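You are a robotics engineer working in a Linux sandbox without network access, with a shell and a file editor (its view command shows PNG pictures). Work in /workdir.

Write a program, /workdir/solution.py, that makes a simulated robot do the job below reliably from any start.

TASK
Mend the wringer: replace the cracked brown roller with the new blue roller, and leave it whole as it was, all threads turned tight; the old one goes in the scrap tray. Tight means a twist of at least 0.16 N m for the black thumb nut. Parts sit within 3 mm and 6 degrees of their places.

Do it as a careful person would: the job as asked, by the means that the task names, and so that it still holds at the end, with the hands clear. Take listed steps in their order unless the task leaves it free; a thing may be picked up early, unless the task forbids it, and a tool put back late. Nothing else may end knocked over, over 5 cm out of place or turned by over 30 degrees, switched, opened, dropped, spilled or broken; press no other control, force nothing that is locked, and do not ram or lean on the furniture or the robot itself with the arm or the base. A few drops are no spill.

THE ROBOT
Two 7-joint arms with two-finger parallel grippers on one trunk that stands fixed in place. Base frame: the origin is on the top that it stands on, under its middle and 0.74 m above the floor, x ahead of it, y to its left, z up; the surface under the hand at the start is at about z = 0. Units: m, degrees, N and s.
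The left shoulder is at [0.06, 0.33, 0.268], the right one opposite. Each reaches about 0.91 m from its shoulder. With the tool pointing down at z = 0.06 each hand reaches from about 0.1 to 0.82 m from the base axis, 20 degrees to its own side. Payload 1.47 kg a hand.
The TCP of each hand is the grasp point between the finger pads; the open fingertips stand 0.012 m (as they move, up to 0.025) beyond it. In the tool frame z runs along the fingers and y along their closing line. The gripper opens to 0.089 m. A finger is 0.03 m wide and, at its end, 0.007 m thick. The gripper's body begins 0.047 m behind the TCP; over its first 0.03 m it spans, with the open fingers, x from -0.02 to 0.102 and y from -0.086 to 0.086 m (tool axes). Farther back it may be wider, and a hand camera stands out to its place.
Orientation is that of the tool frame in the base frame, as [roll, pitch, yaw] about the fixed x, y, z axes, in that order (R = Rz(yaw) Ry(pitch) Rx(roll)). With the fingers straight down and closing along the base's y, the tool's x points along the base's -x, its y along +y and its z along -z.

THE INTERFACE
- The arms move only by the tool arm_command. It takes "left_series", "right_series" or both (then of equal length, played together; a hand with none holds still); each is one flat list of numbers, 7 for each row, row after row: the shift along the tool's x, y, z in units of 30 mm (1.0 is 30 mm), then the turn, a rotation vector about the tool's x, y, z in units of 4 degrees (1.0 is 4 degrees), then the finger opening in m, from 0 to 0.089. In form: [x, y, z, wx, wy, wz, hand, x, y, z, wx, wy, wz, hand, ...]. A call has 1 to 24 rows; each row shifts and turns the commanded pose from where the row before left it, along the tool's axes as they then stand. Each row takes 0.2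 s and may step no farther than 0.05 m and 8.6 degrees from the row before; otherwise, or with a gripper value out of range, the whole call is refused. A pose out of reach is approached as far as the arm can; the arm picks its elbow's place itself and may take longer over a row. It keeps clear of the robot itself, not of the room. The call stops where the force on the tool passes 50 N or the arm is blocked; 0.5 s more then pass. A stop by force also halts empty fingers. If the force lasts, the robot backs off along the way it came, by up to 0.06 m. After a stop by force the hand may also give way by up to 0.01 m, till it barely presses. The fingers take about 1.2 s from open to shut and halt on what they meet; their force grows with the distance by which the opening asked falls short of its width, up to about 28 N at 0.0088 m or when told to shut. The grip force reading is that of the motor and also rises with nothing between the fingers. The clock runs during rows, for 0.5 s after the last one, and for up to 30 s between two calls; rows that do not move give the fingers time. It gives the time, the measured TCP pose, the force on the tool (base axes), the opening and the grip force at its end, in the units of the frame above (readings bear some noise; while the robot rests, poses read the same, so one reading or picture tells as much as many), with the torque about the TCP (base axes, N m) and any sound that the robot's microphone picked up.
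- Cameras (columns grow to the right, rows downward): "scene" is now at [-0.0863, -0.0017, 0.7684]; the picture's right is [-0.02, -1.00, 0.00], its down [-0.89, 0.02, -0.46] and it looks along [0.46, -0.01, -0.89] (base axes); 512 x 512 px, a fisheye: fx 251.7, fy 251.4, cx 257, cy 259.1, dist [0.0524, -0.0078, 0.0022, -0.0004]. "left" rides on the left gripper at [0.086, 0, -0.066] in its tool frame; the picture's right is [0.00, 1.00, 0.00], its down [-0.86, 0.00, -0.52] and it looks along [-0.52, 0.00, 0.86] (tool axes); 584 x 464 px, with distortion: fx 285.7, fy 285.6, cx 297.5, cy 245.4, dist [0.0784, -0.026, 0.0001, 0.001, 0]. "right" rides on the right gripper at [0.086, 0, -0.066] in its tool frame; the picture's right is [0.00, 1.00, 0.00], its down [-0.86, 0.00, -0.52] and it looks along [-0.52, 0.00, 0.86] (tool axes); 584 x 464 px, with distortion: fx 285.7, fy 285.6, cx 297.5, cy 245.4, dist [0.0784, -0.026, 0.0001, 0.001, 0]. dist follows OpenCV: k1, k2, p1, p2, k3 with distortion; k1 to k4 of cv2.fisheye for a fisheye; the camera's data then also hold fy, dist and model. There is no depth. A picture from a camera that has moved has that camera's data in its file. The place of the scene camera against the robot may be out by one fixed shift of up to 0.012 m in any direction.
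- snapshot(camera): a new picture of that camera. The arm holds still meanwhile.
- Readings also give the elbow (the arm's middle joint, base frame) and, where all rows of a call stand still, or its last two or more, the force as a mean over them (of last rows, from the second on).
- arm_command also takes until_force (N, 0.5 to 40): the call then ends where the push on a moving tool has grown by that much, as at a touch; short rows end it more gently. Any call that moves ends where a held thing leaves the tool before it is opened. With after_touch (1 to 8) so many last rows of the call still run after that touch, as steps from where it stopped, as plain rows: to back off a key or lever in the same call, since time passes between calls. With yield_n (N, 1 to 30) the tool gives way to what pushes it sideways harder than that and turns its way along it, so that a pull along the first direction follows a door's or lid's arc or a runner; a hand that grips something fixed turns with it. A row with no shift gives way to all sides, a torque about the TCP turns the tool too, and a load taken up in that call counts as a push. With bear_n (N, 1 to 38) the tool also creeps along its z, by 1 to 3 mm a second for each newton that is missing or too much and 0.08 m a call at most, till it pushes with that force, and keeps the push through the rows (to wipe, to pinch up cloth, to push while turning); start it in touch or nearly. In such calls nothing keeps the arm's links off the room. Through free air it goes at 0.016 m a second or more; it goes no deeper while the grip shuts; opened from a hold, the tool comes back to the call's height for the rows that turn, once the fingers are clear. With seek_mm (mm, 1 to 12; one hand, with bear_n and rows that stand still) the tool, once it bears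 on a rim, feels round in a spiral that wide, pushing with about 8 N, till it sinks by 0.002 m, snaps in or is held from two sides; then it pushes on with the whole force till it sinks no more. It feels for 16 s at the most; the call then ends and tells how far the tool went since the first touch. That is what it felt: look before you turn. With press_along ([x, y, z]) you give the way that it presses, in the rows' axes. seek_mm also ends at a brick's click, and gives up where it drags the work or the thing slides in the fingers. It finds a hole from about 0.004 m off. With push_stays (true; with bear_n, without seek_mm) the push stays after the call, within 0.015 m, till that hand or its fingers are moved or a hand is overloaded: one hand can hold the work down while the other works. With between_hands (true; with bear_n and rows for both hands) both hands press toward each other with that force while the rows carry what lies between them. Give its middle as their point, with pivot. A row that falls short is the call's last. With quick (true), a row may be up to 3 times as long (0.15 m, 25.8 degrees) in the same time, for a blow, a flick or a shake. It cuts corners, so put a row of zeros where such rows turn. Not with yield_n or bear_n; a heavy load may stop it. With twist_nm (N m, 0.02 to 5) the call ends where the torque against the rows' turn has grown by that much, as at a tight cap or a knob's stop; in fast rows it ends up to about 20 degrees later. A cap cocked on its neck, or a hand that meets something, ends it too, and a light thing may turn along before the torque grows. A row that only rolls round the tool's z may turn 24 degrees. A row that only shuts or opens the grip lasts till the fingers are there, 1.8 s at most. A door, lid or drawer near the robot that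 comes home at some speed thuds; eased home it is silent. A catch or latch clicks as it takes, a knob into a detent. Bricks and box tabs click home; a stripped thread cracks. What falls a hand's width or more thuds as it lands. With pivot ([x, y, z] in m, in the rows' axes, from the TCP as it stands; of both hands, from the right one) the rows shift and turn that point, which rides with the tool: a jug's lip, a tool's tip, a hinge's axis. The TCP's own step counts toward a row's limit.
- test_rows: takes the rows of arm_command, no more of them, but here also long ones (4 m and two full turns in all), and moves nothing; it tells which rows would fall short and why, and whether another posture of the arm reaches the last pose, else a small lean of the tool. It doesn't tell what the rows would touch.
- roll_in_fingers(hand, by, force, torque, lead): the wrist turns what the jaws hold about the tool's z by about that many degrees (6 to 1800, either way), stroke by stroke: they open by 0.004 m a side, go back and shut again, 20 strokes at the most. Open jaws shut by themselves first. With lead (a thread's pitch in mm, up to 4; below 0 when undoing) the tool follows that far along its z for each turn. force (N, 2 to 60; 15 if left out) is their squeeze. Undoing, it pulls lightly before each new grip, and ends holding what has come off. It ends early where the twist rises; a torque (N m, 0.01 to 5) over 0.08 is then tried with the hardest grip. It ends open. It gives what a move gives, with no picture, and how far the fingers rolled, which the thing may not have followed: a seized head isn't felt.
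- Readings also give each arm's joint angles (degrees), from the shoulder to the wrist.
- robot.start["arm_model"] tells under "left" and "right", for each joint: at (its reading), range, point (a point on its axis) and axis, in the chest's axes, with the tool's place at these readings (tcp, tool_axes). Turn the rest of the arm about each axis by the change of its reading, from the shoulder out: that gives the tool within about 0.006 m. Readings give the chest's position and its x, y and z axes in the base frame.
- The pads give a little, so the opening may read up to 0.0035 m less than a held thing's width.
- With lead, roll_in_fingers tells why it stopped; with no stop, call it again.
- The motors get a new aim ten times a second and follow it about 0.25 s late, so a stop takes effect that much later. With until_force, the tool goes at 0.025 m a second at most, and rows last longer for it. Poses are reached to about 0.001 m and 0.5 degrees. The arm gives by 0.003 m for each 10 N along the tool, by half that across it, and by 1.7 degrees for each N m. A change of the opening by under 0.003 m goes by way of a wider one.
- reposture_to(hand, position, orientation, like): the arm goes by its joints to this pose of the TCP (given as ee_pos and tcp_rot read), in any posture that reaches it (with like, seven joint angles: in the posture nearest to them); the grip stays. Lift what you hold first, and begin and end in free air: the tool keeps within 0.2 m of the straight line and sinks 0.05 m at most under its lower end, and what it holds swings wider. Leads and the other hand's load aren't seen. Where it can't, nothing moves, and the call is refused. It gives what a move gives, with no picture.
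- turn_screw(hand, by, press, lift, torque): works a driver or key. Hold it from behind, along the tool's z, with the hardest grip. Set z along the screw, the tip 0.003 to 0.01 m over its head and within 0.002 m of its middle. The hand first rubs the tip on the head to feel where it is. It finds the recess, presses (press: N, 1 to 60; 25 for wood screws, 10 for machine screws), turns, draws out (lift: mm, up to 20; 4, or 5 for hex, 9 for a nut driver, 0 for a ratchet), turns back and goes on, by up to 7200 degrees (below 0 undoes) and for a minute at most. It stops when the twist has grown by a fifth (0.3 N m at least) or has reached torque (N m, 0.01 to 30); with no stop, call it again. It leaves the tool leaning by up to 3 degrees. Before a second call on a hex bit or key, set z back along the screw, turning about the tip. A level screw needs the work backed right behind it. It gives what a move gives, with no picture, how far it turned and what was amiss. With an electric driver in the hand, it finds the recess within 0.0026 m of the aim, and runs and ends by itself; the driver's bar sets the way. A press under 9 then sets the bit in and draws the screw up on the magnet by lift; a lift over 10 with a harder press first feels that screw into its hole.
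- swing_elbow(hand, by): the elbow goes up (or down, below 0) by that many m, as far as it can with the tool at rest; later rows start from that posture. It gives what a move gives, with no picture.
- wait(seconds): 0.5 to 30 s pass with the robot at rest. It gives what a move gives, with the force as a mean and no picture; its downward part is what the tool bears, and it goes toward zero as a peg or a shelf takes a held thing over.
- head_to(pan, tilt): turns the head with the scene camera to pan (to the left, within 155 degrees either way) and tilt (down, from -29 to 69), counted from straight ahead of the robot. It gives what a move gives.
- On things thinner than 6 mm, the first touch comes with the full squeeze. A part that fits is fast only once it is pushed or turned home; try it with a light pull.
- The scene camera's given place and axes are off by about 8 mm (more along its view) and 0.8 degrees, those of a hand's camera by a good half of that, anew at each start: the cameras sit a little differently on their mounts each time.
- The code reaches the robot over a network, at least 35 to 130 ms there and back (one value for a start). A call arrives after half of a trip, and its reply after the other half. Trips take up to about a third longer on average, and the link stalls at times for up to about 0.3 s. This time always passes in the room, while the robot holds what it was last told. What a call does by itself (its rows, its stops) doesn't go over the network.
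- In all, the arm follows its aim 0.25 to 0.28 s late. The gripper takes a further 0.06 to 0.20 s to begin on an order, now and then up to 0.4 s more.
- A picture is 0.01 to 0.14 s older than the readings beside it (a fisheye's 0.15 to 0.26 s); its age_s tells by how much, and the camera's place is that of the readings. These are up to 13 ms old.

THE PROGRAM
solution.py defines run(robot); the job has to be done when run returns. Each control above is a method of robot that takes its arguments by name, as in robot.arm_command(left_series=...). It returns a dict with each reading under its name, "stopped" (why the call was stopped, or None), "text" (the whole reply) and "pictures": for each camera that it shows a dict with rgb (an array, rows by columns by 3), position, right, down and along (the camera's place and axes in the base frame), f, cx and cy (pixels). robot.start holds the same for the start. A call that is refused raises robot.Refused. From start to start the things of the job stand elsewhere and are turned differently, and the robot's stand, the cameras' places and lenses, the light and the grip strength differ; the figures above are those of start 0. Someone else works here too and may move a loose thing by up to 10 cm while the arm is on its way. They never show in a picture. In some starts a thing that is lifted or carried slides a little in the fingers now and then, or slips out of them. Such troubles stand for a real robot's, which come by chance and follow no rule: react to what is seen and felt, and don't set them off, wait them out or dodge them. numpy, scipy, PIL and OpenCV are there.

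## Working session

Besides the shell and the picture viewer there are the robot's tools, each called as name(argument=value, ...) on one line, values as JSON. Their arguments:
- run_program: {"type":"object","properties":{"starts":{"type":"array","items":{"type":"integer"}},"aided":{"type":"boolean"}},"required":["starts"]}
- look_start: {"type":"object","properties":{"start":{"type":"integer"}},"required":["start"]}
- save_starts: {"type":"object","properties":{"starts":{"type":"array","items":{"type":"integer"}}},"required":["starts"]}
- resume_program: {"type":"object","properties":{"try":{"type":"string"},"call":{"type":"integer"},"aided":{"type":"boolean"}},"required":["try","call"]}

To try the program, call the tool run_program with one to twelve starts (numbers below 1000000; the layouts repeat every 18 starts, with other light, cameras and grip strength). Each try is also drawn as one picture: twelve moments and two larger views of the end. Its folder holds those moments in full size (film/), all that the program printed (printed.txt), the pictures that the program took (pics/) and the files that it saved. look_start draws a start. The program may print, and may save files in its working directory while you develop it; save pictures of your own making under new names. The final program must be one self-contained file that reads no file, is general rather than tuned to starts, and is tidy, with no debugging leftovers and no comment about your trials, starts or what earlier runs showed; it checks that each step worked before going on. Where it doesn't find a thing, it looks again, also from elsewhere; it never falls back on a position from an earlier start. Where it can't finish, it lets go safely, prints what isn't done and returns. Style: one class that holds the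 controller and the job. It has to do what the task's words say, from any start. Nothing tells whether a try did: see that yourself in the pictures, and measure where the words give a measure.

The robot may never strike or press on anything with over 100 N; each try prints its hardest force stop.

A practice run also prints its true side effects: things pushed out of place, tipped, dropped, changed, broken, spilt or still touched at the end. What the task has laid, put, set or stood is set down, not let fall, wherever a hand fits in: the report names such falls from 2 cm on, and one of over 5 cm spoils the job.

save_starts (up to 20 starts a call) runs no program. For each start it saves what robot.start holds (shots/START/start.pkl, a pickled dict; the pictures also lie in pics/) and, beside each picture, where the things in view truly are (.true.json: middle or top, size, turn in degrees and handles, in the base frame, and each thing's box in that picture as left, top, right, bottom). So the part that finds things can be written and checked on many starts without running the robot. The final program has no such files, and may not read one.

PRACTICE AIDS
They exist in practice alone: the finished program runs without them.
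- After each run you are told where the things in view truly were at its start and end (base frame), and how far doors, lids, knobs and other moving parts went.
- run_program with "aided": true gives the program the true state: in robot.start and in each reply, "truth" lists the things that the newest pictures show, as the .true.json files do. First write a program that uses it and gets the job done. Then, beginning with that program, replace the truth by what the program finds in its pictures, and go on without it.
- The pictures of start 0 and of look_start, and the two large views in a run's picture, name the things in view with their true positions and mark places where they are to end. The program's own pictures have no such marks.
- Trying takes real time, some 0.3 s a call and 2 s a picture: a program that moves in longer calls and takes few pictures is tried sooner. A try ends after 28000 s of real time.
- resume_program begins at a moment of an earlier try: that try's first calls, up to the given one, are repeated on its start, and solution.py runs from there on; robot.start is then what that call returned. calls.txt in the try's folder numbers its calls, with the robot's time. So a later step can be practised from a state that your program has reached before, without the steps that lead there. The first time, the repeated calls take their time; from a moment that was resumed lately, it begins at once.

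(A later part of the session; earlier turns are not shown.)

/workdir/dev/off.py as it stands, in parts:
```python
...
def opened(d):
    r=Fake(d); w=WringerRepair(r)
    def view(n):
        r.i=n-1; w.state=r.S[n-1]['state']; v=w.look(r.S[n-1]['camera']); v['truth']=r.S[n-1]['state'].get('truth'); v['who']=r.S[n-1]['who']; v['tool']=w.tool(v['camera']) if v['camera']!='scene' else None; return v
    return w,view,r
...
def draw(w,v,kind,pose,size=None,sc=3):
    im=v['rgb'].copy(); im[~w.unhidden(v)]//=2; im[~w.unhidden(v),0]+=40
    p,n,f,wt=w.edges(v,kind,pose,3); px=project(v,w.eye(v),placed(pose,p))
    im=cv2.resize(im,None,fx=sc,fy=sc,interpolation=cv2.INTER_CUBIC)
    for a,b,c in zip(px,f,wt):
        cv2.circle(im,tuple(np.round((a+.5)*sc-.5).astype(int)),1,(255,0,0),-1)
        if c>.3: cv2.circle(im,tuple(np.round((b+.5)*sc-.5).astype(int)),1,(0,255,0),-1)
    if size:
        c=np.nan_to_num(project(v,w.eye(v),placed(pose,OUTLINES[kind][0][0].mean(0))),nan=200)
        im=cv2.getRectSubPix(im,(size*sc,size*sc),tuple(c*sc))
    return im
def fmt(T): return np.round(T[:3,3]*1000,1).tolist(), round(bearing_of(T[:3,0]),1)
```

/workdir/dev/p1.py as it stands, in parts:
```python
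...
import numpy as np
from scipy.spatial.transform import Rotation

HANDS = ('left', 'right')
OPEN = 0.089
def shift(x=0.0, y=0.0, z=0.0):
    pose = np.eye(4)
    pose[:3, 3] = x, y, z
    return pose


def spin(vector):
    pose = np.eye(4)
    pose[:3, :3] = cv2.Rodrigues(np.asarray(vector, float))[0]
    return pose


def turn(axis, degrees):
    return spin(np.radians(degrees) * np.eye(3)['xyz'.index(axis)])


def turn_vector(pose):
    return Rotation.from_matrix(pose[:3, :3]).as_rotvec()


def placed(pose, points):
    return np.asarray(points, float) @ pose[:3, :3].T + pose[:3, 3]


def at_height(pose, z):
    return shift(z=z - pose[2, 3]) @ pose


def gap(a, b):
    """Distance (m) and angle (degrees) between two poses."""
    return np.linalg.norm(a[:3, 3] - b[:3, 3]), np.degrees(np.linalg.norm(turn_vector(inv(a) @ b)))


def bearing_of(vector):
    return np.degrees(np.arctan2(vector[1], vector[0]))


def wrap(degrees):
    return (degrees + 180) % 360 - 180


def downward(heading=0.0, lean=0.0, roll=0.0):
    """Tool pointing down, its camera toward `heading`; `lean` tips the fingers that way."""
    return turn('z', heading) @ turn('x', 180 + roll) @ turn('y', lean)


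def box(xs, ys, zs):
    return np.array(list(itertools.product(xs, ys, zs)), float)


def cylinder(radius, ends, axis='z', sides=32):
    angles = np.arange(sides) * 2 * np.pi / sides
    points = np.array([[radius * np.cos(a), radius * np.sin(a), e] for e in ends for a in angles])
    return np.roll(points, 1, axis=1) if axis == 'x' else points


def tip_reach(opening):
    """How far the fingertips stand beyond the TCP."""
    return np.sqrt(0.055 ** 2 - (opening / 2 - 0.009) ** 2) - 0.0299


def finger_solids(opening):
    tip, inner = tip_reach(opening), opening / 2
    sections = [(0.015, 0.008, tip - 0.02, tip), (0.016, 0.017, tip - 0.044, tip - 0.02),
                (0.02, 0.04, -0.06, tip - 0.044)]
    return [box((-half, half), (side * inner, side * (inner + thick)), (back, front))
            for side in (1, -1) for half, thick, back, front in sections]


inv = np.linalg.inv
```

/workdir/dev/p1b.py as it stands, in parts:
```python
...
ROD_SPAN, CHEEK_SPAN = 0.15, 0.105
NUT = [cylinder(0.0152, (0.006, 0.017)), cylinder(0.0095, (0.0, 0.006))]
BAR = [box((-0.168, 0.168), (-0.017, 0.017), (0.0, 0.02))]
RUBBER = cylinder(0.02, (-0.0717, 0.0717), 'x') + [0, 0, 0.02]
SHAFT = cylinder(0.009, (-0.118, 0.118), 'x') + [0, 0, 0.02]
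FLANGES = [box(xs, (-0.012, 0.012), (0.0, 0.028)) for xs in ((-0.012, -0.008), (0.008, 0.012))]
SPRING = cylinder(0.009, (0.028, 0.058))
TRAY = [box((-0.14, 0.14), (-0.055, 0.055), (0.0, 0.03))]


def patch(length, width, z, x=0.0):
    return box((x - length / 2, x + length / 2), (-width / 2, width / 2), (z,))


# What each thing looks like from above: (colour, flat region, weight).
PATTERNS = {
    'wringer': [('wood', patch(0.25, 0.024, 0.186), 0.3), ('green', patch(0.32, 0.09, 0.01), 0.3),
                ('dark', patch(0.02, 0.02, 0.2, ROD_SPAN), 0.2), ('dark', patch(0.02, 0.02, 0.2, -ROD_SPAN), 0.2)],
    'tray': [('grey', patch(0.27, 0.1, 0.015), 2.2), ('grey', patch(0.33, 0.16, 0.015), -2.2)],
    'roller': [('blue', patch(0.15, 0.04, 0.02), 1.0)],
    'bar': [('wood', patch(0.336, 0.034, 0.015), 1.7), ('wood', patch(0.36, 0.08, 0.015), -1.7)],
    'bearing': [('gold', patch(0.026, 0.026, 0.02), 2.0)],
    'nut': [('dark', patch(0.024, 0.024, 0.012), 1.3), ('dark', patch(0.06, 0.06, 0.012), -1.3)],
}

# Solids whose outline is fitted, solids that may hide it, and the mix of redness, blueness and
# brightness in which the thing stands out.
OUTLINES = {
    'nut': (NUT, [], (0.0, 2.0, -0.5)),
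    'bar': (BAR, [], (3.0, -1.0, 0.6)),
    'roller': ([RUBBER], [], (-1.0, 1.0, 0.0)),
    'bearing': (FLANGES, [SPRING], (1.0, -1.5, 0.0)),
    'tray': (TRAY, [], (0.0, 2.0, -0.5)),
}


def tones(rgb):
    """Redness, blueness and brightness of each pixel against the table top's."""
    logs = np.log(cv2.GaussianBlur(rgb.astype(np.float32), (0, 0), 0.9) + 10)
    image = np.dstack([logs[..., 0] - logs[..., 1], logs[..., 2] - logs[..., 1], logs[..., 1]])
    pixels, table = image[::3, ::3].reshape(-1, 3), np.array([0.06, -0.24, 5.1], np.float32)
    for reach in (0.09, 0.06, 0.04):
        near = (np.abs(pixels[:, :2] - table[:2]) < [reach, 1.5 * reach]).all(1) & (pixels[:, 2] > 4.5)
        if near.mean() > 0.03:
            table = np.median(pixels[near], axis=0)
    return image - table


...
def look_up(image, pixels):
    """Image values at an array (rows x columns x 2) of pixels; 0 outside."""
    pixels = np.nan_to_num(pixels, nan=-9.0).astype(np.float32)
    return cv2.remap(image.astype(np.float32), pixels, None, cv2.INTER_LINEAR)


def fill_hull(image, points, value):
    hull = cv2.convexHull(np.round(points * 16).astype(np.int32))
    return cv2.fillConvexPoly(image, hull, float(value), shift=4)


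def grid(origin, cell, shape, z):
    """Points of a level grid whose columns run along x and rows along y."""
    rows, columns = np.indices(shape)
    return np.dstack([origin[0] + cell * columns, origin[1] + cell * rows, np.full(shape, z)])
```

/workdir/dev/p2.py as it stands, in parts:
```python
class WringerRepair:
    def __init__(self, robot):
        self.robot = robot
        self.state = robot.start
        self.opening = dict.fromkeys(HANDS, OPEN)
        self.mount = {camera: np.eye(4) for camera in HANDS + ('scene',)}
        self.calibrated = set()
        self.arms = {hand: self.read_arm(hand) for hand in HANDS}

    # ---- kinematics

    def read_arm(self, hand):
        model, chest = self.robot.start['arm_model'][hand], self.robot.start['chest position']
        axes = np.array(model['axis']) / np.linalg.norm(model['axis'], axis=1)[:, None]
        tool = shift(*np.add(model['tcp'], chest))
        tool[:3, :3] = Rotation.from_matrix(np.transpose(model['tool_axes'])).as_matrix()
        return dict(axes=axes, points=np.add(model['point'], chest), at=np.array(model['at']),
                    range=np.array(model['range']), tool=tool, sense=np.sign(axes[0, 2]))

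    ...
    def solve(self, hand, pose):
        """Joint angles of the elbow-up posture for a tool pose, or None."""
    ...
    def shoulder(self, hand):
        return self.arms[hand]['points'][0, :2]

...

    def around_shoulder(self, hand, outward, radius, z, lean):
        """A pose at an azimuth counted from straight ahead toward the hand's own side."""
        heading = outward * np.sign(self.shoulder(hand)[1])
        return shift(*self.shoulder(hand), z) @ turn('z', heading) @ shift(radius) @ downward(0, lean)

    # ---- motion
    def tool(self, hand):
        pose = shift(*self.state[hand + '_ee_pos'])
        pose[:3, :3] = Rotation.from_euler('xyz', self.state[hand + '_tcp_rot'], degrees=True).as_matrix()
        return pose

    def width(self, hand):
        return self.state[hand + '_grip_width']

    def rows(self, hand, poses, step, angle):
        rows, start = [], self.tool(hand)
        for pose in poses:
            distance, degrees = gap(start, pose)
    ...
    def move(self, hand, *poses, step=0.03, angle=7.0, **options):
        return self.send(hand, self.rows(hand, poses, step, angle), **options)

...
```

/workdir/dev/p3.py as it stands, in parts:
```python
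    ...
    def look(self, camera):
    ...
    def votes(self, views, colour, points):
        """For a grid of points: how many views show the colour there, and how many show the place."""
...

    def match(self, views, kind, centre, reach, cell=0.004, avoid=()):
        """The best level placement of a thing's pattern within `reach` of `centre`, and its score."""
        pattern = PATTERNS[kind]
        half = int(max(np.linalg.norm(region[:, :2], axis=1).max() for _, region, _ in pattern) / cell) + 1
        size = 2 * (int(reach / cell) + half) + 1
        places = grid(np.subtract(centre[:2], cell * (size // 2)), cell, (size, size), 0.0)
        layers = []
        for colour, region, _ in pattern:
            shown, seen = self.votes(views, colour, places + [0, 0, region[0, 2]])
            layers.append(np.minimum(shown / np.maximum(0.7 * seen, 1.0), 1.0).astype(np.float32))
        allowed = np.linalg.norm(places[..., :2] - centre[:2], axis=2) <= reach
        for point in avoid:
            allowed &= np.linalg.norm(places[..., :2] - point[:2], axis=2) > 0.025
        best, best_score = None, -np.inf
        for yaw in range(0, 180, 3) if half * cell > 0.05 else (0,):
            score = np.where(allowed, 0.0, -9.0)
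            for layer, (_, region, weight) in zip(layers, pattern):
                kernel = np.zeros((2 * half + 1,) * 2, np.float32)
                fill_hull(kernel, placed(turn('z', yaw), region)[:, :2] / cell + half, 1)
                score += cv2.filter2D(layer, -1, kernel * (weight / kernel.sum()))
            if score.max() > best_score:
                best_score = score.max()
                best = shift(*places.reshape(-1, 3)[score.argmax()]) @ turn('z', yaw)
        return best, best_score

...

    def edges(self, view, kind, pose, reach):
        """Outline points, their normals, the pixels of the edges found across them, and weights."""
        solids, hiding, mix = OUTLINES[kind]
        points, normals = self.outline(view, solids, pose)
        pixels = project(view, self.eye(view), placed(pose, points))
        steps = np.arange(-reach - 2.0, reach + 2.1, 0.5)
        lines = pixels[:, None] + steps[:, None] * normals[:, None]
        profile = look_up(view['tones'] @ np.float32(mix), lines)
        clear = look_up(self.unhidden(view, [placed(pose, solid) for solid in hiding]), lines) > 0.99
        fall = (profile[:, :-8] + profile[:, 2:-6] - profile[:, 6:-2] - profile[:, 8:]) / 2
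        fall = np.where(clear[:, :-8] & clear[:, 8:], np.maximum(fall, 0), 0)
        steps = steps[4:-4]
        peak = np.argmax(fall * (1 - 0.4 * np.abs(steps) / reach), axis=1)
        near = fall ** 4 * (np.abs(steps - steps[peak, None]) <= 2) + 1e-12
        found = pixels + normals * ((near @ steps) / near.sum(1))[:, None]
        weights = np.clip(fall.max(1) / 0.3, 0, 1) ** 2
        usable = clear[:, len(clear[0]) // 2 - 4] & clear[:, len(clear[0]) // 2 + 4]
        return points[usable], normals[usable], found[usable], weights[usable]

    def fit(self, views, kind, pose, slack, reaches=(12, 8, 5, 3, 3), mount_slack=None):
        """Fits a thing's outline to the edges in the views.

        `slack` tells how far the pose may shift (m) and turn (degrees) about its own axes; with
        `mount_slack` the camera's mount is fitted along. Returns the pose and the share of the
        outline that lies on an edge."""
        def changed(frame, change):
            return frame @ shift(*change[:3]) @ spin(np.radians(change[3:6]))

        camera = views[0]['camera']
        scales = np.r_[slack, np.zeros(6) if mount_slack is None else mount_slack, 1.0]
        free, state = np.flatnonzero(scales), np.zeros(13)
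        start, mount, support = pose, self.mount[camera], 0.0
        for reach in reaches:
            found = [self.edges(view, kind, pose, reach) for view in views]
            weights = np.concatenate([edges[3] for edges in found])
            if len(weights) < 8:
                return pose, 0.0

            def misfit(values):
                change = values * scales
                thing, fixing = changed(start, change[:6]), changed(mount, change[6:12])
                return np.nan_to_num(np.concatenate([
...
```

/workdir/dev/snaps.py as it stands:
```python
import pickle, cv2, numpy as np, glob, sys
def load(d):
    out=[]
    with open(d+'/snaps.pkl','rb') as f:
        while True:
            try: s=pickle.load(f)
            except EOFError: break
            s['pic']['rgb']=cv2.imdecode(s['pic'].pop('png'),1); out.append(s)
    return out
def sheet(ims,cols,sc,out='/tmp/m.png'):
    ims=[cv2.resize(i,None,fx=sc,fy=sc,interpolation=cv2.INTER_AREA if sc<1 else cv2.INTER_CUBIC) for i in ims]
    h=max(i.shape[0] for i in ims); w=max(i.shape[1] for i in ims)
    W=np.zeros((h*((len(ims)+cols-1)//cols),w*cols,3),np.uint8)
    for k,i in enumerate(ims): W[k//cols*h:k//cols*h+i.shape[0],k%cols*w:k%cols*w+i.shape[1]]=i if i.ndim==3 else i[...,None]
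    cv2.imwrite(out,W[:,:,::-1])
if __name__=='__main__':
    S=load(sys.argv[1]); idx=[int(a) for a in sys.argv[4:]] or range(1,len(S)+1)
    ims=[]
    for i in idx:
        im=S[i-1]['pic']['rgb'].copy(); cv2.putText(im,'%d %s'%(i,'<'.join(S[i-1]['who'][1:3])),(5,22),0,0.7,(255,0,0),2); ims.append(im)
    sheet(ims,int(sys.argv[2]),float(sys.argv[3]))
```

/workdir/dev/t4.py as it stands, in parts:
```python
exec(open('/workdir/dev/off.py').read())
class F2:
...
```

View /tmp/m.png

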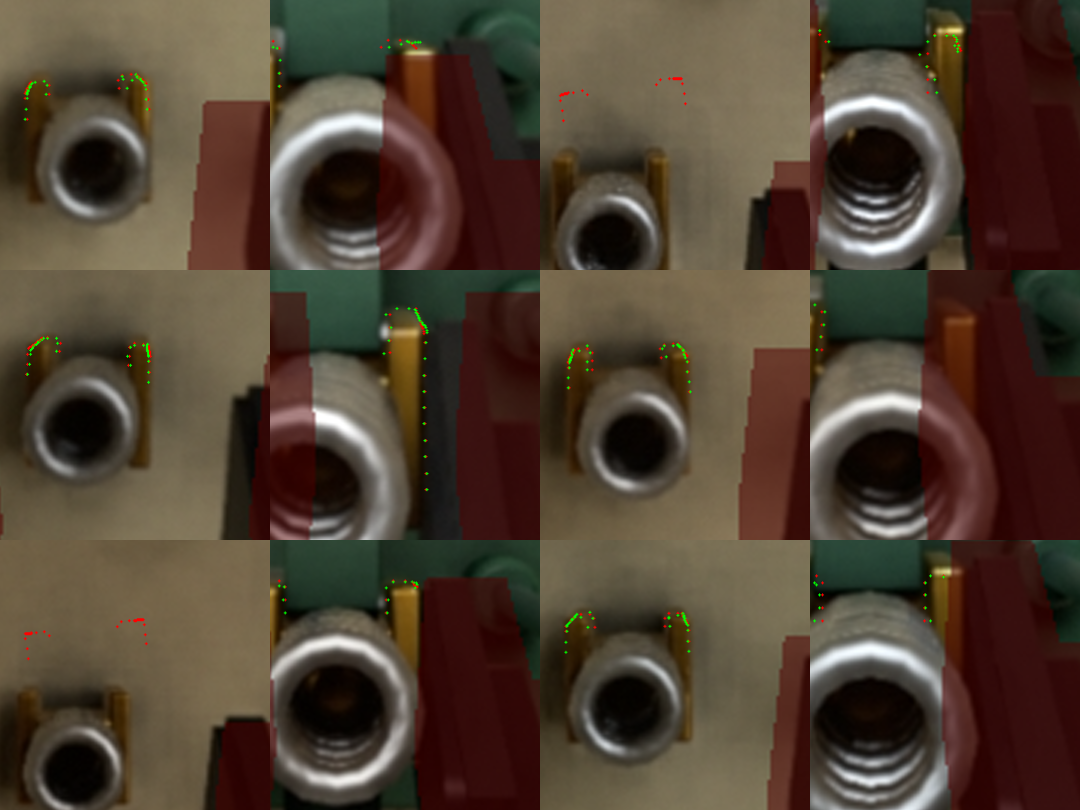

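```bash
cd /workdir; python3 - <<'E'
import re
p=open('dev/p1.py').read()
p=p.replace('''def tip_reach(opening):''','''def lattice(solids, spacing=0.014):
    """Points that fill the solids' bounding boxes."""
    return np.concatenate([
        box(*(np.linspace(low, high, int((high - low) / spacing) + 2) for low, high in zip(s.min(0), s.max(0))))
        for s in solids])


def tip_reach(opening):''')
p=p.replace('''inv = np.linalg.inv''','''def gripper_points(opening):
    body = [box((-0.04, 0.04), (-0.075, 0.075), (-0.09, -0.047)), box((-0.05, 0.05), (-0.052, 0.052), (-0.3, -0.09)),
            box((0.03, 0.104), (-0.024, 0.024), (-0.1, -0.045))]
    return np.concatenate([lattice(finger_solids(opening), 0.008), lattice(body, 0.02)])


inv = np.linalg.inv''')
open('dev/p1.py','w').write(p)

p=open('dev/p1b.py').read()
p=p.replace('''TRAY = [box((-0.14, 0.14), (-0.055, 0.055), (0.0, 0.03))]
''','''TRAY = [box((-0.14, 0.14), (-0.055, 0.055), (0.0, 0.03))]
RODS = [cylinder(0.004, (0.0, 0.2015)) + [x, 0, 0] for x in (-ROD_SPAN, ROD_SPAN)]
FRAME = [box((-0.168, 0.168), (-0.05, 0.05), (0.0, 0.01)), box((-0.115, 0.115), (-0.042, 0.042), (0.0, 0.09)),
         box((-0.115, 0.115), (-0.024, 0.024), (0.0, 0.128))]
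CRANK = box((0.115, 0.24), (-0.05, 0.05), (0.0, 0.14))
SHAPES = {'wringer': [*FRAME, *RODS, CRANK], 'tray': TRAY, 'nut': NUT, 'bar': BAR, 'roller': [RUBBER, SHAFT],
          'bearing': [*FLANGES, SPRING]}

# Where the parts sit in the wringer, whose x points to the crank.
SEATS = {'near nut': shift(-ROD_SPAN, 0, 0.1865), 'far nut': shift(ROD_SPAN, 0, 0.1865), 'bar': shift(z=0.166),
         'near bearing': shift(-CHEEK_SPAN, 0, 0.108), 'far bearing': shift(CHEEK_SPAN, 0, 0.108),
         'old roller': shift(z=0.082), 'new roller': shift(z=0.082)}
# How far above its seat a part meets its rods or slots.
ENTRY = {'nut': 0.006, 'bar': 0.0355, 'bearing': 0.019, 'roller': 0.034}
PITCH, THREAD, STROKE = 0.00125, 0.009, 300.0

# How a part is gripped: the height of the grip on it, its width there, the opening beforehand, how
# far the fingertips may reach beyond the grip, and the hand's headings, leans and rolls.
GRIPS = {
    'nut': dict(z=0.0115, width=0.0304, opening=0.046, depths=(0.0093,), headings=range(0, 360, 15),
                leans=(0,), rolls=(0,)),
    'bar': dict(z=0.01, width=0.034, opening=0.052, depths=(0.0078, 0.004, 0.0), headings=(0, 180),
                leans=(0, 15, 30), rolls=(0,)),
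    'bearing': dict(z=0.015, width=0.024, opening=0.036, depths=(0.003,), headings=(90, -90),
                    leans=(32,), rolls=(0,)),
    'roller': dict(z=0.02, width=0.04, opening=0.056, depths=(0.017, 0.009, 0.004), headings=(0, 180),
                   leans=(0, 15, 30), rolls=(0, 7, -7, 15, -15)),
}

MAP_CORNER, MAP_CELL, MAP_SHAPE = np.array([-0.35, -0.95]), 0.005, (400, 260)
LOW = 0.025


def kind_of(name):
    return name.split()[-1]


def holds(kind):
    """Ways to hold a part. Each lists (cost, tool pose in the part's frame); a round part may be
    taken with one entry of a list and set down with another."""
    grip, ways = GRIPS[kind], []
    for lean, depth in itertools.product(grip['leans'], grip['depths']):
        cost = (lean - grip['leans'][0]) / 60 + (grip['depths'][0] - depth) / 0.016
        back = shift(z=depth - tip_reach(grip['width']))
        poses = [(cost + abs(roll) / 60, shift(z=grip['z']) @ downward(heading, lean, roll) @ back)
                 for heading in grip['headings'] for roll in grip['rolls']]
        ways += [poses] if kind in ('nut', 'roller') else [[pose] for pose in poses]
    return ways
''')
p=p.replace("""    'roller': [('blue', patch(0.15, 0.04, 0.02), 1.0)],""","""    'new roller': [('blue', patch(0.15, 0.04, 0.02), 1.0)],
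    'old roller': [('wood', patch(0.15, 0.04, 0.02), 1.6), ('wood', patch(0.21, 0.075, 0.02), -1.6)],""")
p=p.replace("""    'roller': ([RUBBER], [], (-1.0, 1.0, 0.0)),""","""    'new roller': ([RUBBER], [], (-1.0, 1.0, 0.0)),
    'old roller': ([RUBBER], [], (2.0, -1.0, 0.0)),""")
open('dev/p1b.py','w').write(p)

p=open('dev/p3.py').read()
p=p.replace("def match(self, views, kind, centre","def match(self, views, name, centre").replace("pattern = PATTERNS[kind]","pattern = PATTERNS.get(name) or PATTERNS[kind_of(name)]")
p=p.replace("def edges(self, view, kind, pose","def edges(self, view, name, pose").replace("= OUTLINES[kind]","= OUTLINES.get(name) or OUTLINES[kind_of(name)]")
p=p.replace("def fit(self, views, kind, pose","def fit(self, views, name, pose").replace("self.edges(view, kind, pose, reach)","self.edges(view, name, pose, reach)")
open('dev/p3.py','w').write(p)
p=open('dev/off.py').read()
p=p.replace("OUTLINES[kind][0][0]","(OUTLINES.get(kind) or OUTLINES[kind_of(kind)])[0][0]")
open('dev/off.py','w').write(p)

p=open('dev/p2.py').read()
p=p.replace('''        self.arms = {hand: self.read_arm(hand) for hand in HANDS}
''','''        self.arms = {hand: self.read_arm(hand) for hand in HANDS}
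        self.hands = HANDS
        self.ground = None
        self.poses = {}
        self.seated = set()
        self.held = None
''')
p=p.replace('''    def around_shoulder(self, hand, outward, radius, z, lean):
        """A pose at an azimuth counted from straight ahead toward the hand's own side."""
        heading = outward * np.sign(self.shoulder(hand)[1])
        return shift(*self.shoulder(hand), z) @ turn('z', heading) @ shift(radius) @ downward(0, lean)
''','''    def around_shoulder(self, hand, azimuth, radius, z, lean):
        return shift(*self.shoulder(hand), z) @ turn('z', azimuth) @ shift(radius) @ downward(0, lean)

    def lookout(self, hand, outward=40, radius=0.28):
        """A high pose, at an azimuth counted from straight ahead toward the hand's own side."""
        return self.around_shoulder(hand, outward * np.sign(self.shoulder(hand)[1]), radius, 0.42, 20)
''')
p=p.replace('''    def width(self, hand):
        return self.state[hand + '_grip_width']
''','''    def width(self, hand):
        return self.state[hand + '_grip_width']

    def joints(self, hand):
        return np.array(self.state[hand + '_joint angles'])
''')
open('dev/p2.py','w').write(p)
E
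cat > dev/p4.py <<'E'

    # ---- the room

    def pillars(self):
        return np.array([*map(self.shoulder, HANDS), (0.0, 0.0)])

    def chart(self, views):
        """Maps the heights of what stays: bare table, low things and the tall white leaflet."""
        floor = grid(MAP_CORNER, MAP_CELL, MAP_SHAPE, 0.0)
        ground = np.where(self.votes(views, 'table', floor)[0] > 0.5, 0, LOW).astype(np.float32)
        apart = np.linalg.norm(floor[..., None, :2] - self.pillars(), axis=3).min(2) > 0.13
        apart &= self.footprints(self.poses, 0.03) == 0
        for z in np.arange(0.07, 0.3, 0.03):
            white, table = (self.votes(views, colour, floor + [0, 0, z])[0] for colour in ('white', 'table'))
            ground[(white > 1.5) & (table < 0.5) & apart] = z + 0.03
        ground[self.footprints(['new roller'], 0.012) > 0] = 0
        self.ground = ground

    def footprints(self, names, margin, ground=None):
        heights = np.zeros(MAP_SHAPE, np.float32) if ground is None else ground
        for name in names:
            for solid in SHAPES[kind_of(name)]:
                points = placed(self.poses[name], solid)
                layer = fill_hull(np.zeros_like(heights), (points[:, :2] - MAP_CORNER) / MAP_CELL, points[:, 2].max())
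                heights = np.maximum(heights, layer)
        size = 2 * round(margin / MAP_CELL) + 1
        return cv2.dilate(heights, cv2.getStructuringElement(cv2.MORPH_ELLIPSE, (size, size)))

    def heights(self, margin, without=()):
        return self.footprints([name for name in self.poses if name not in without], margin, self.ground)

    def headroom(self, heights, points):
        cells = np.round((points[:, :2] - MAP_CORNER) / MAP_CELL).astype(int)
        columns, rows = np.clip(cells, 0, np.subtract(MAP_SHAPE[::-1], 1)).T
        return (points[:, 2] - heights[rows, columns]).min()

    def touches_pillar(self, points):
        distances = np.linalg.norm(points[:, None, :2] - self.pillars(), axis=2).min(1)
        return (distances < np.where(points[:, 2] > 0.17, 0.1, 0.07)).any()

    def parking(self, name):
        """Free places on the table for a part as (cost, pose), the handiest first."""
        kind, home, hand = kind_of(name), self.poses[name], self.hands[0]
        room = cv2.distanceTransform((self.heights(0.0, [name]) == 0).astype(np.uint8), cv2.DIST_L2, 5) * MAP_CELL
        places = grid(MAP_CORNER, 0.02, (100, 65), 0.0)
        radius = np.linalg.norm(places[..., :2] - self.shoulder(hand), axis=2)
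        costs = np.linalg.norm(places[..., :2] - home[:2, 3], axis=2) * 4 + np.maximum(abs(radius - 0.42) - 0.12, 0) * 15
        length = np.ptp(np.concatenate(SHAPES[kind])[:, 0]) if kind in ('bar', 'roller') else 0.0
        spots = []
        for swing in range(-180, 180, 30) if kind != 'nut' else (0,):
            level = turn('z', bearing_of(home[:3, 0]) + swing)
            spine = placed(level, [[x, 0, 0] for x in np.linspace(-length / 2, length / 2, 9)])
            clear = np.min([look_up(room, ((places + point)[..., :2] - MAP_CORNER) / MAP_CELL) for point in spine], 0)
            total = costs + abs(swing) / 240 + np.maximum(0.075 - clear, 0) * 20
            spots += [(cost, shift(*place) @ level) for cost, place in zip(total[clear > 0.05], places[clear > 0.05])]
        return sorted(spots, key=lambda spot: spot[0])[:600]

    # ---- planning

    def route(self, hand, start, end, load=None, without=()):
        """Tool poses from start to end that pass round the shoulder and over all things, or None.

        `load` holds the points of a carried part in the tool's frame."""
        def polar(pose):
            azimuth, heading = self.azimuth(hand, pose[:3, 3]), bearing_of(pose[:3, 1]) + 90
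            radius = np.linalg.norm(pose[:2, 3] - self.shoulder(hand))
            tilt = turn_vector(turn('x', 180) @ turn('z', -heading) @ pose)
            return np.array([azimuth, radius, wrap(heading - azimuth), *tilt])

        heights, points = self.heights(0.02, without), gripper_points(self.opening[hand])
        points = points if load is None else np.concatenate([points, load])
        first, last = polar(start), polar(end)
        span = np.abs(last - first)
        count = int(max(span[0] / 3, span[1] / 0.02, (span[0] + span[2]) / 7, span[3:].max() / 0.1)) + 3
        best, best_cost = None, np.inf
        for bulge, timing in itertools.product((0.0, 0.05, 0.1, 0.2), (1.0, 0.5, 2.0)):
            level = []
            for share in np.linspace(0, 1, count + int(bulge / 0.01)):
                azimuth, radius, heading, *tilt = first + (last - first) * share ** np.array([1, 1, timing, 1, 1, 1])
                level.append(shift(*self.shoulder(hand)) @ turn('z', azimuth) @ shift(radius + bulge * np.sin(np.pi * share))
                             @ downward(heading) @ spin(tilt))
            needed = np.array([0.018 - self.headroom(heights, placed(pose, points)) for pose in level])
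            needed[[0, -1]] = np.maximum(needed[[0, -1]], [start[2, 3], end[2, 3]])
            needed = maximum_filter1d(needed, 3)
            needed = np.minimum(np.maximum.accumulate(needed), np.maximum.accumulate(needed[::-1])[::-1])
            path = [shift(z=z) @ pose for z, pose in zip(needed, level)]
            cost = needed.max() + 0.3 * bulge + 0.01 * (timing != 1)
            if cost < best_cost and not (load is not None and any(self.touches_pillar(placed(p, load)) for p in path)):
                best, best_cost = path, cost
        return best

    def strain(self, hand, pose, opening, heights):
        """How awkward a tool pose is; infinite where it is out of reach or the hand would touch something."""
        if self.headroom(heights, placed(pose, gripper_points(opening))) < 0.001:
            return np.inf
        joints = self.solve(hand, pose)
        if joints is None:
            return np.inf
        limits = self.arms[hand]['range']
        spare = np.minimum(joints - limits[:, 0], limits[:, 1] - joints)
        return np.sum(np.maximum(1 - spare / 25, 0) ** 2) + abs(joints[6]) / 600 + abs(joints[4]) / 150

    def reachable(self, hand, poses):
        rows = self.rows(hand, poses, 4.0, 180.0)
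        try:
            reply = self.robot.test_rows(**{hand + '_series': np.ravel(rows).tolist()})
        except self.robot.Refused:
            return False
        return 'every row is in reach' in reply['text']

    def options(self, hand, name, targets, margin, grasp=None):
        """Ways to take a part and set it down, as (cost, tool pose there, tool pose at the target, target)."""
        kind = kind_of(name)
        opening, heights = GRIPS[kind]['opening'], self.heights(margin, [name, 'tray'] if name == 'old roller' else [name])

        def rated(pose, way):
            around = self.ground if pose[2, 3] > 0.06 else heights
            tools = [(cost + self.strain(hand, pose @ tool, opening, around), pose @ tool) for cost, tool in way]
            return sorted((tool for tool in tools if tool[0] < np.inf), key=lambda tool: tool[0])[:3]

        found = []
        for way in holds(kind):
            picks = rated(self.poses[name], way) if grasp is None else [(0.0, grasp)]
            puts = ((cost, target, rated(target, way)) for cost, target in targets if picks)
            for cost, target, tools in itertools.islice((put for put in puts if put[2]), 4):
                found += [(cost + a + b, pick, put, target) for a, pick in picks for b, put in tools]
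        return sorted(found, key=lambda option: option[0])

    def plan(self, hand, name, targets, grasp=None):
        """The best option for which the robot confirms the whole way, or None."""
        def thinned(path, count):
            return [path[i] for i in np.linspace(0, len(path) - 1, count).round().astype(int)]

        for margin in (0.01, 0.005, 0.0):
            for _, pick, put, target in self.options(hand, name, targets, margin, grasp)[:25]:
                load = placed(inv(pick) @ self.poses[name], lattice(SHAPES[kind_of(name)]))
                there = [] if grasp is not None else thinned(self.route(hand, self.tool(hand), pick), 7) + [pick]
                onward = self.route(hand, pick, put, load, [name])
                if onward and self.reachable(hand, [*there, *thinned(onward, 12), put]):
                    return pick, put, target
        return None

    # ---- moving about

    def relocate(self, hand, pose):
        """Takes an empty hand up, over to above the pose by its joints, and down to it."""
        here = self.tool(hand)
        for outward in (0.0, 0.1):
            away = turn('z', self.azimuth(hand, here[:3, 3]))[:3, 0] * outward
            self.move(hand, shift(*away) @ at_height(here, max(here[2, 3], 0.36)), step=0.045)
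            if self.tool(hand)[2, 3] > 0.34:
                break
        high = at_height(pose, max(pose[2, 3], 0.36))
        if not self.swing(hand, high):
            self.swing(hand, self.around_shoulder(hand, self.azimuth(hand, pose[:3, 3]), 0.35, 0.38, 0))
            self.move(hand, *self.route(hand, self.tool(hand), pose))
        self.move(hand, pose, step=0.045)

    def travel(self, hand, pose):
        """Takes an empty hand over all things to a pose that is open from above."""
        natural = self.solve(hand, self.tool(hand))
        if natural is not None and np.abs(natural - self.joints(hand)).max() < 25:
            self.move(hand, *self.route(hand, self.tool(hand), pose), pose, step=0.04)
        if gap(self.tool(hand), pose)[0] > 0.006 or gap(self.tool(hand), pose)[1] > 2:
            self.relocate(hand, pose)
        return gap(self.tool(hand), pose)[0] < 0.006

    def stow(self, hand):
        if gap(self.tool(hand), self.lookout(hand))[0] > 0.02:
            self.relocate(hand, self.lookout(hand))

    def overlook(self, hand, point, height=0.2, heading=0.0):
        """Puts the other hand away and takes a picture from above a point."""
        self.stow(HANDS[1 - HANDS.index(hand)])
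        radius = np.clip(np.linalg.norm(point[:2] - self.shoulder(hand)), 0.27, 0.68)
        pose = self.around_shoulder(hand, self.azimuth(hand, point), radius, 0.0, min((radius - 0.27) * 150, 20))
        pose = pose @ turn('z', -heading)
        needed = 0.03 - self.headroom(self.heights(0.02), placed(pose, gripper_points(OPEN)))
        self.opening[hand] = OPEN
        self.travel(hand, shift(z=max(needed, point[2] + height)) @ pose)
        return self.look(hand)
E
sed -i 's/^from scipy.spatial.transform import Rotation/from scipy.ndimage import maximum_filter1d\nfrom scipy.spatial.transform import Rotation/' dev/p1.py
python3 - <<'E'
exec(open('/workdir/dev/off.py').read())
ims=[]
for s in (19,20,22,23,29,32):
    w,view,r=opened('/workdir/runs/009_start%d'%s)
    t=time.time()
    V=[view(i) for i in range(1,10)]
    for n in ('wringer','tray','new roller'): w.poses[n]=w.match(V,n,np.array([.2,0]),.85,0.006)[0]
    t1=time.time()
    F=w.poses['wringer']; sc=[]
    for sg in (0,180):
        pts=placed(F@turn('z',sg),grid((0.19,-0.045),0.005,(19,8),0.128))
        a,b=w.votes(V,'wood',pts); sc.append(np.mean(a>0.75*np.maximum(b,2)))
    w.poses['wringer']=F@turn('z',180*np.argmax(sc))
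    w.chart(V[1:]); print(s,sc,fmt(w.poses['wringer']),t1-t,time.time()-t1)
    H=w.heights(0); im=cv2.applyColorMap(np.uint8(np.sqrt(H/0.32)*255),cv2.COLORMAP_TURBO)[:,:,::-1]
    ims.append(np.ascontiguousarray(im.transpose(1,0,2)[::-1,::-1]))
sheet(ims,3,1.2)
E
```

```text
19 [np.float64(0.0), np.float64(0.07894736842105263)] ([200.0, 324.0, 0.0], np.float64(-90.0)) 7.293628931045532 3.24600887298584
20 [np.float64(0.0), np.float64(0.019736842105263157)] ([296.0, 324.0, 0.0], np.float64(-90.0)) 5.686357259750366 2.686951160430908
22 [np.float64(0.0), np.float64(0.0)] ([242.0, 18.0, 0.0], np.float64(90.0)) 5.673749685287476 2.721997022628784
23 [np.float64(0.0), np.float64(0.0)] ([296.0, 24.0, 0.0], np.float64(90.0)) 5.6973536014556885 2.6866283416748047
29 [np.float64(0.0), np.float64(0.08552631578947369)] ([296.0, 222.0, 0.0], np.float64(-90.0)) 4.723718643188477 2.1360769271850586
32 [np.float64(0.0), np.float64(0.0)] ([194.0, 324.0, 0.0], np.float64(90.0)) 4.62947416305542 2.0536792278289795
```

View /tmp/m.png

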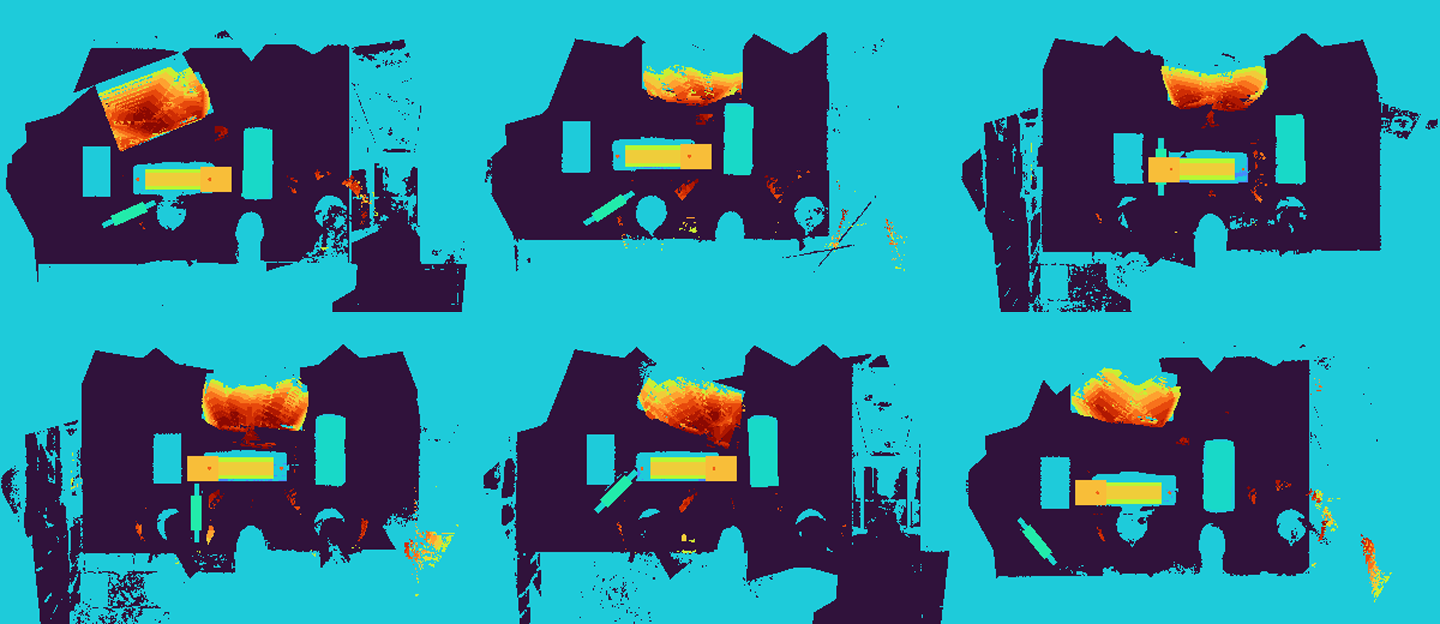

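```bash
cd /workdir; wc -l dev/p*.py; python3 - <<'E'
p=open('dev/p4.py').read()
a=p.index("        ground = np.where(self.votes(views, 'table', floor)")
b=p.index("    def footprints")
p=p[:a]+'''        bare = self.votes(views, 'table', floor)[0] > 0.5
        _, labels, sizes, _ = cv2.connectedComponentsWithStats(cv2.erode(np.uint8(bare), np.ones((7, 7), np.uint8)))
        top = cv2.convexHull(cv2.findNonZero(np.uint8(labels == 1 + sizes[1:, cv2.CC_STAT_AREA].argmax())))
        top = fill_hull(np.zeros(MAP_SHAPE, np.uint8), top[:, 0], 1) > 0
        ground = np.where(bare & top, 0, LOW).astype(np.float32)
        unknown = ~bare & (self.footprints(self.poses, 0.03) == 0)
        unknown &= np.linalg.norm(floor[..., None, :2] - self.pillars(), axis=3).min(2) > 0.13
        unknown = cv2.morphologyEx(np.uint8(unknown), cv2.MORPH_OPEN, np.ones((9, 9), np.uint8)) > 0
        for z in np.arange(0.07, 0.26, 0.03):
            white, table = (self.votes(views, colour, floor + [0, 0, z])[0] for colour in ('white', 'table'))
            ground[(white > 1.5) & (table < 0.5) & unknown] = z + 0.03
        ground[self.footprints(['new roller'], 0.012) > 0] = 0
        self.ground = ground

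'''+p[b:]
open('dev/p4.py','w').write(p)
exec(open('/workdir/dev/off.py').read())
ims=[]
import pickle
P={}
for s in (19,20,22,23,25,26,27,28,29,30,32,33):
    w,view,r=opened('/workdir/runs/009_start%d'%s)
    V=[view(i) for i in range(1,10)]
    for n in ('wringer','tray','new roller'): w.poses[n]=w.match(V,n,np.array([.2,0]),.85,0.006)[0]
    F=w.poses['wringer']; sc=[]
    for sg in (0,180):
        pts=placed(F@turn('z',sg),grid((0.19,-0.06),0.004,(31,9),0.128))
        a,b=w.votes(V,'wood',pts); sc.append(round(float((a.mean(1)/np.maximum(b.mean(1),2)).max()),2))
    w.poses['wringer']=F@turn('z',180*np.argmax(sc))
    w.chart(V[1:]); print(s,sc,fmt(w.poses['wringer']))
    P[s]=(w.poses,w.ground)
    H=w.heights(0); im=cv2.applyColorMap(np.uint8(np.sqrt(H/0.32)*255),cv2.COLORMAP_TURBO)[:,:,::-1]
    ims.append(np.ascontiguousarray(im.transpose(1,0,2)[::-1,::-1]))
pickle.dump(P,open('/tmp/maps.pkl','wb'))
sheet(ims,4,0.9)
E
```

```text
   95 dev/p1.py
  148 dev/p1b.py
  133 dev/p2.py
  140 dev/p3.py
  181 dev/p4.py
  697 total
19 [0.35, 0.85] ([200.0, 324.0, 0.0], np.float64(-90.0))
20 [0.5, 0.74] ([296.0, 324.0, 0.0], np.float64(-90.0))
22 [0.45, 0.53] ([242.0, 18.0, 0.0], np.float64(-90.0))
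23 [0.43, 0.73] ([296.0, 24.0, 0.0], np.float64(-90.0))
25 [0.5, 0.7] ([248.0, 72.0, 0.0], np.float64(-90.0))
26 [0.38, 0.89] ([296.0, 324.0, 0.0], np.float64(-90.0))
27 [0.41, 0.78] ([290.0, 318.0, 0.0], np.float64(-90.0))
28 [0.39, 0.97] ([200.0, 318.0, 0.0], np.float64(-93.0))
29 [0.39, 0.89] ([296.0, 222.0, 0.0], np.float64(-90.0))
30 [0.38, 1.0] ([200.0, 318.0, 0.0], np.float64(-90.0))
32 [0.36, 0.65] ([194.0, 324.0, 0.0], np.float64(-90.0))
33 [0.43, 0.71] ([200.0, 318.0, 0.0], np.float64(-93.0))
```

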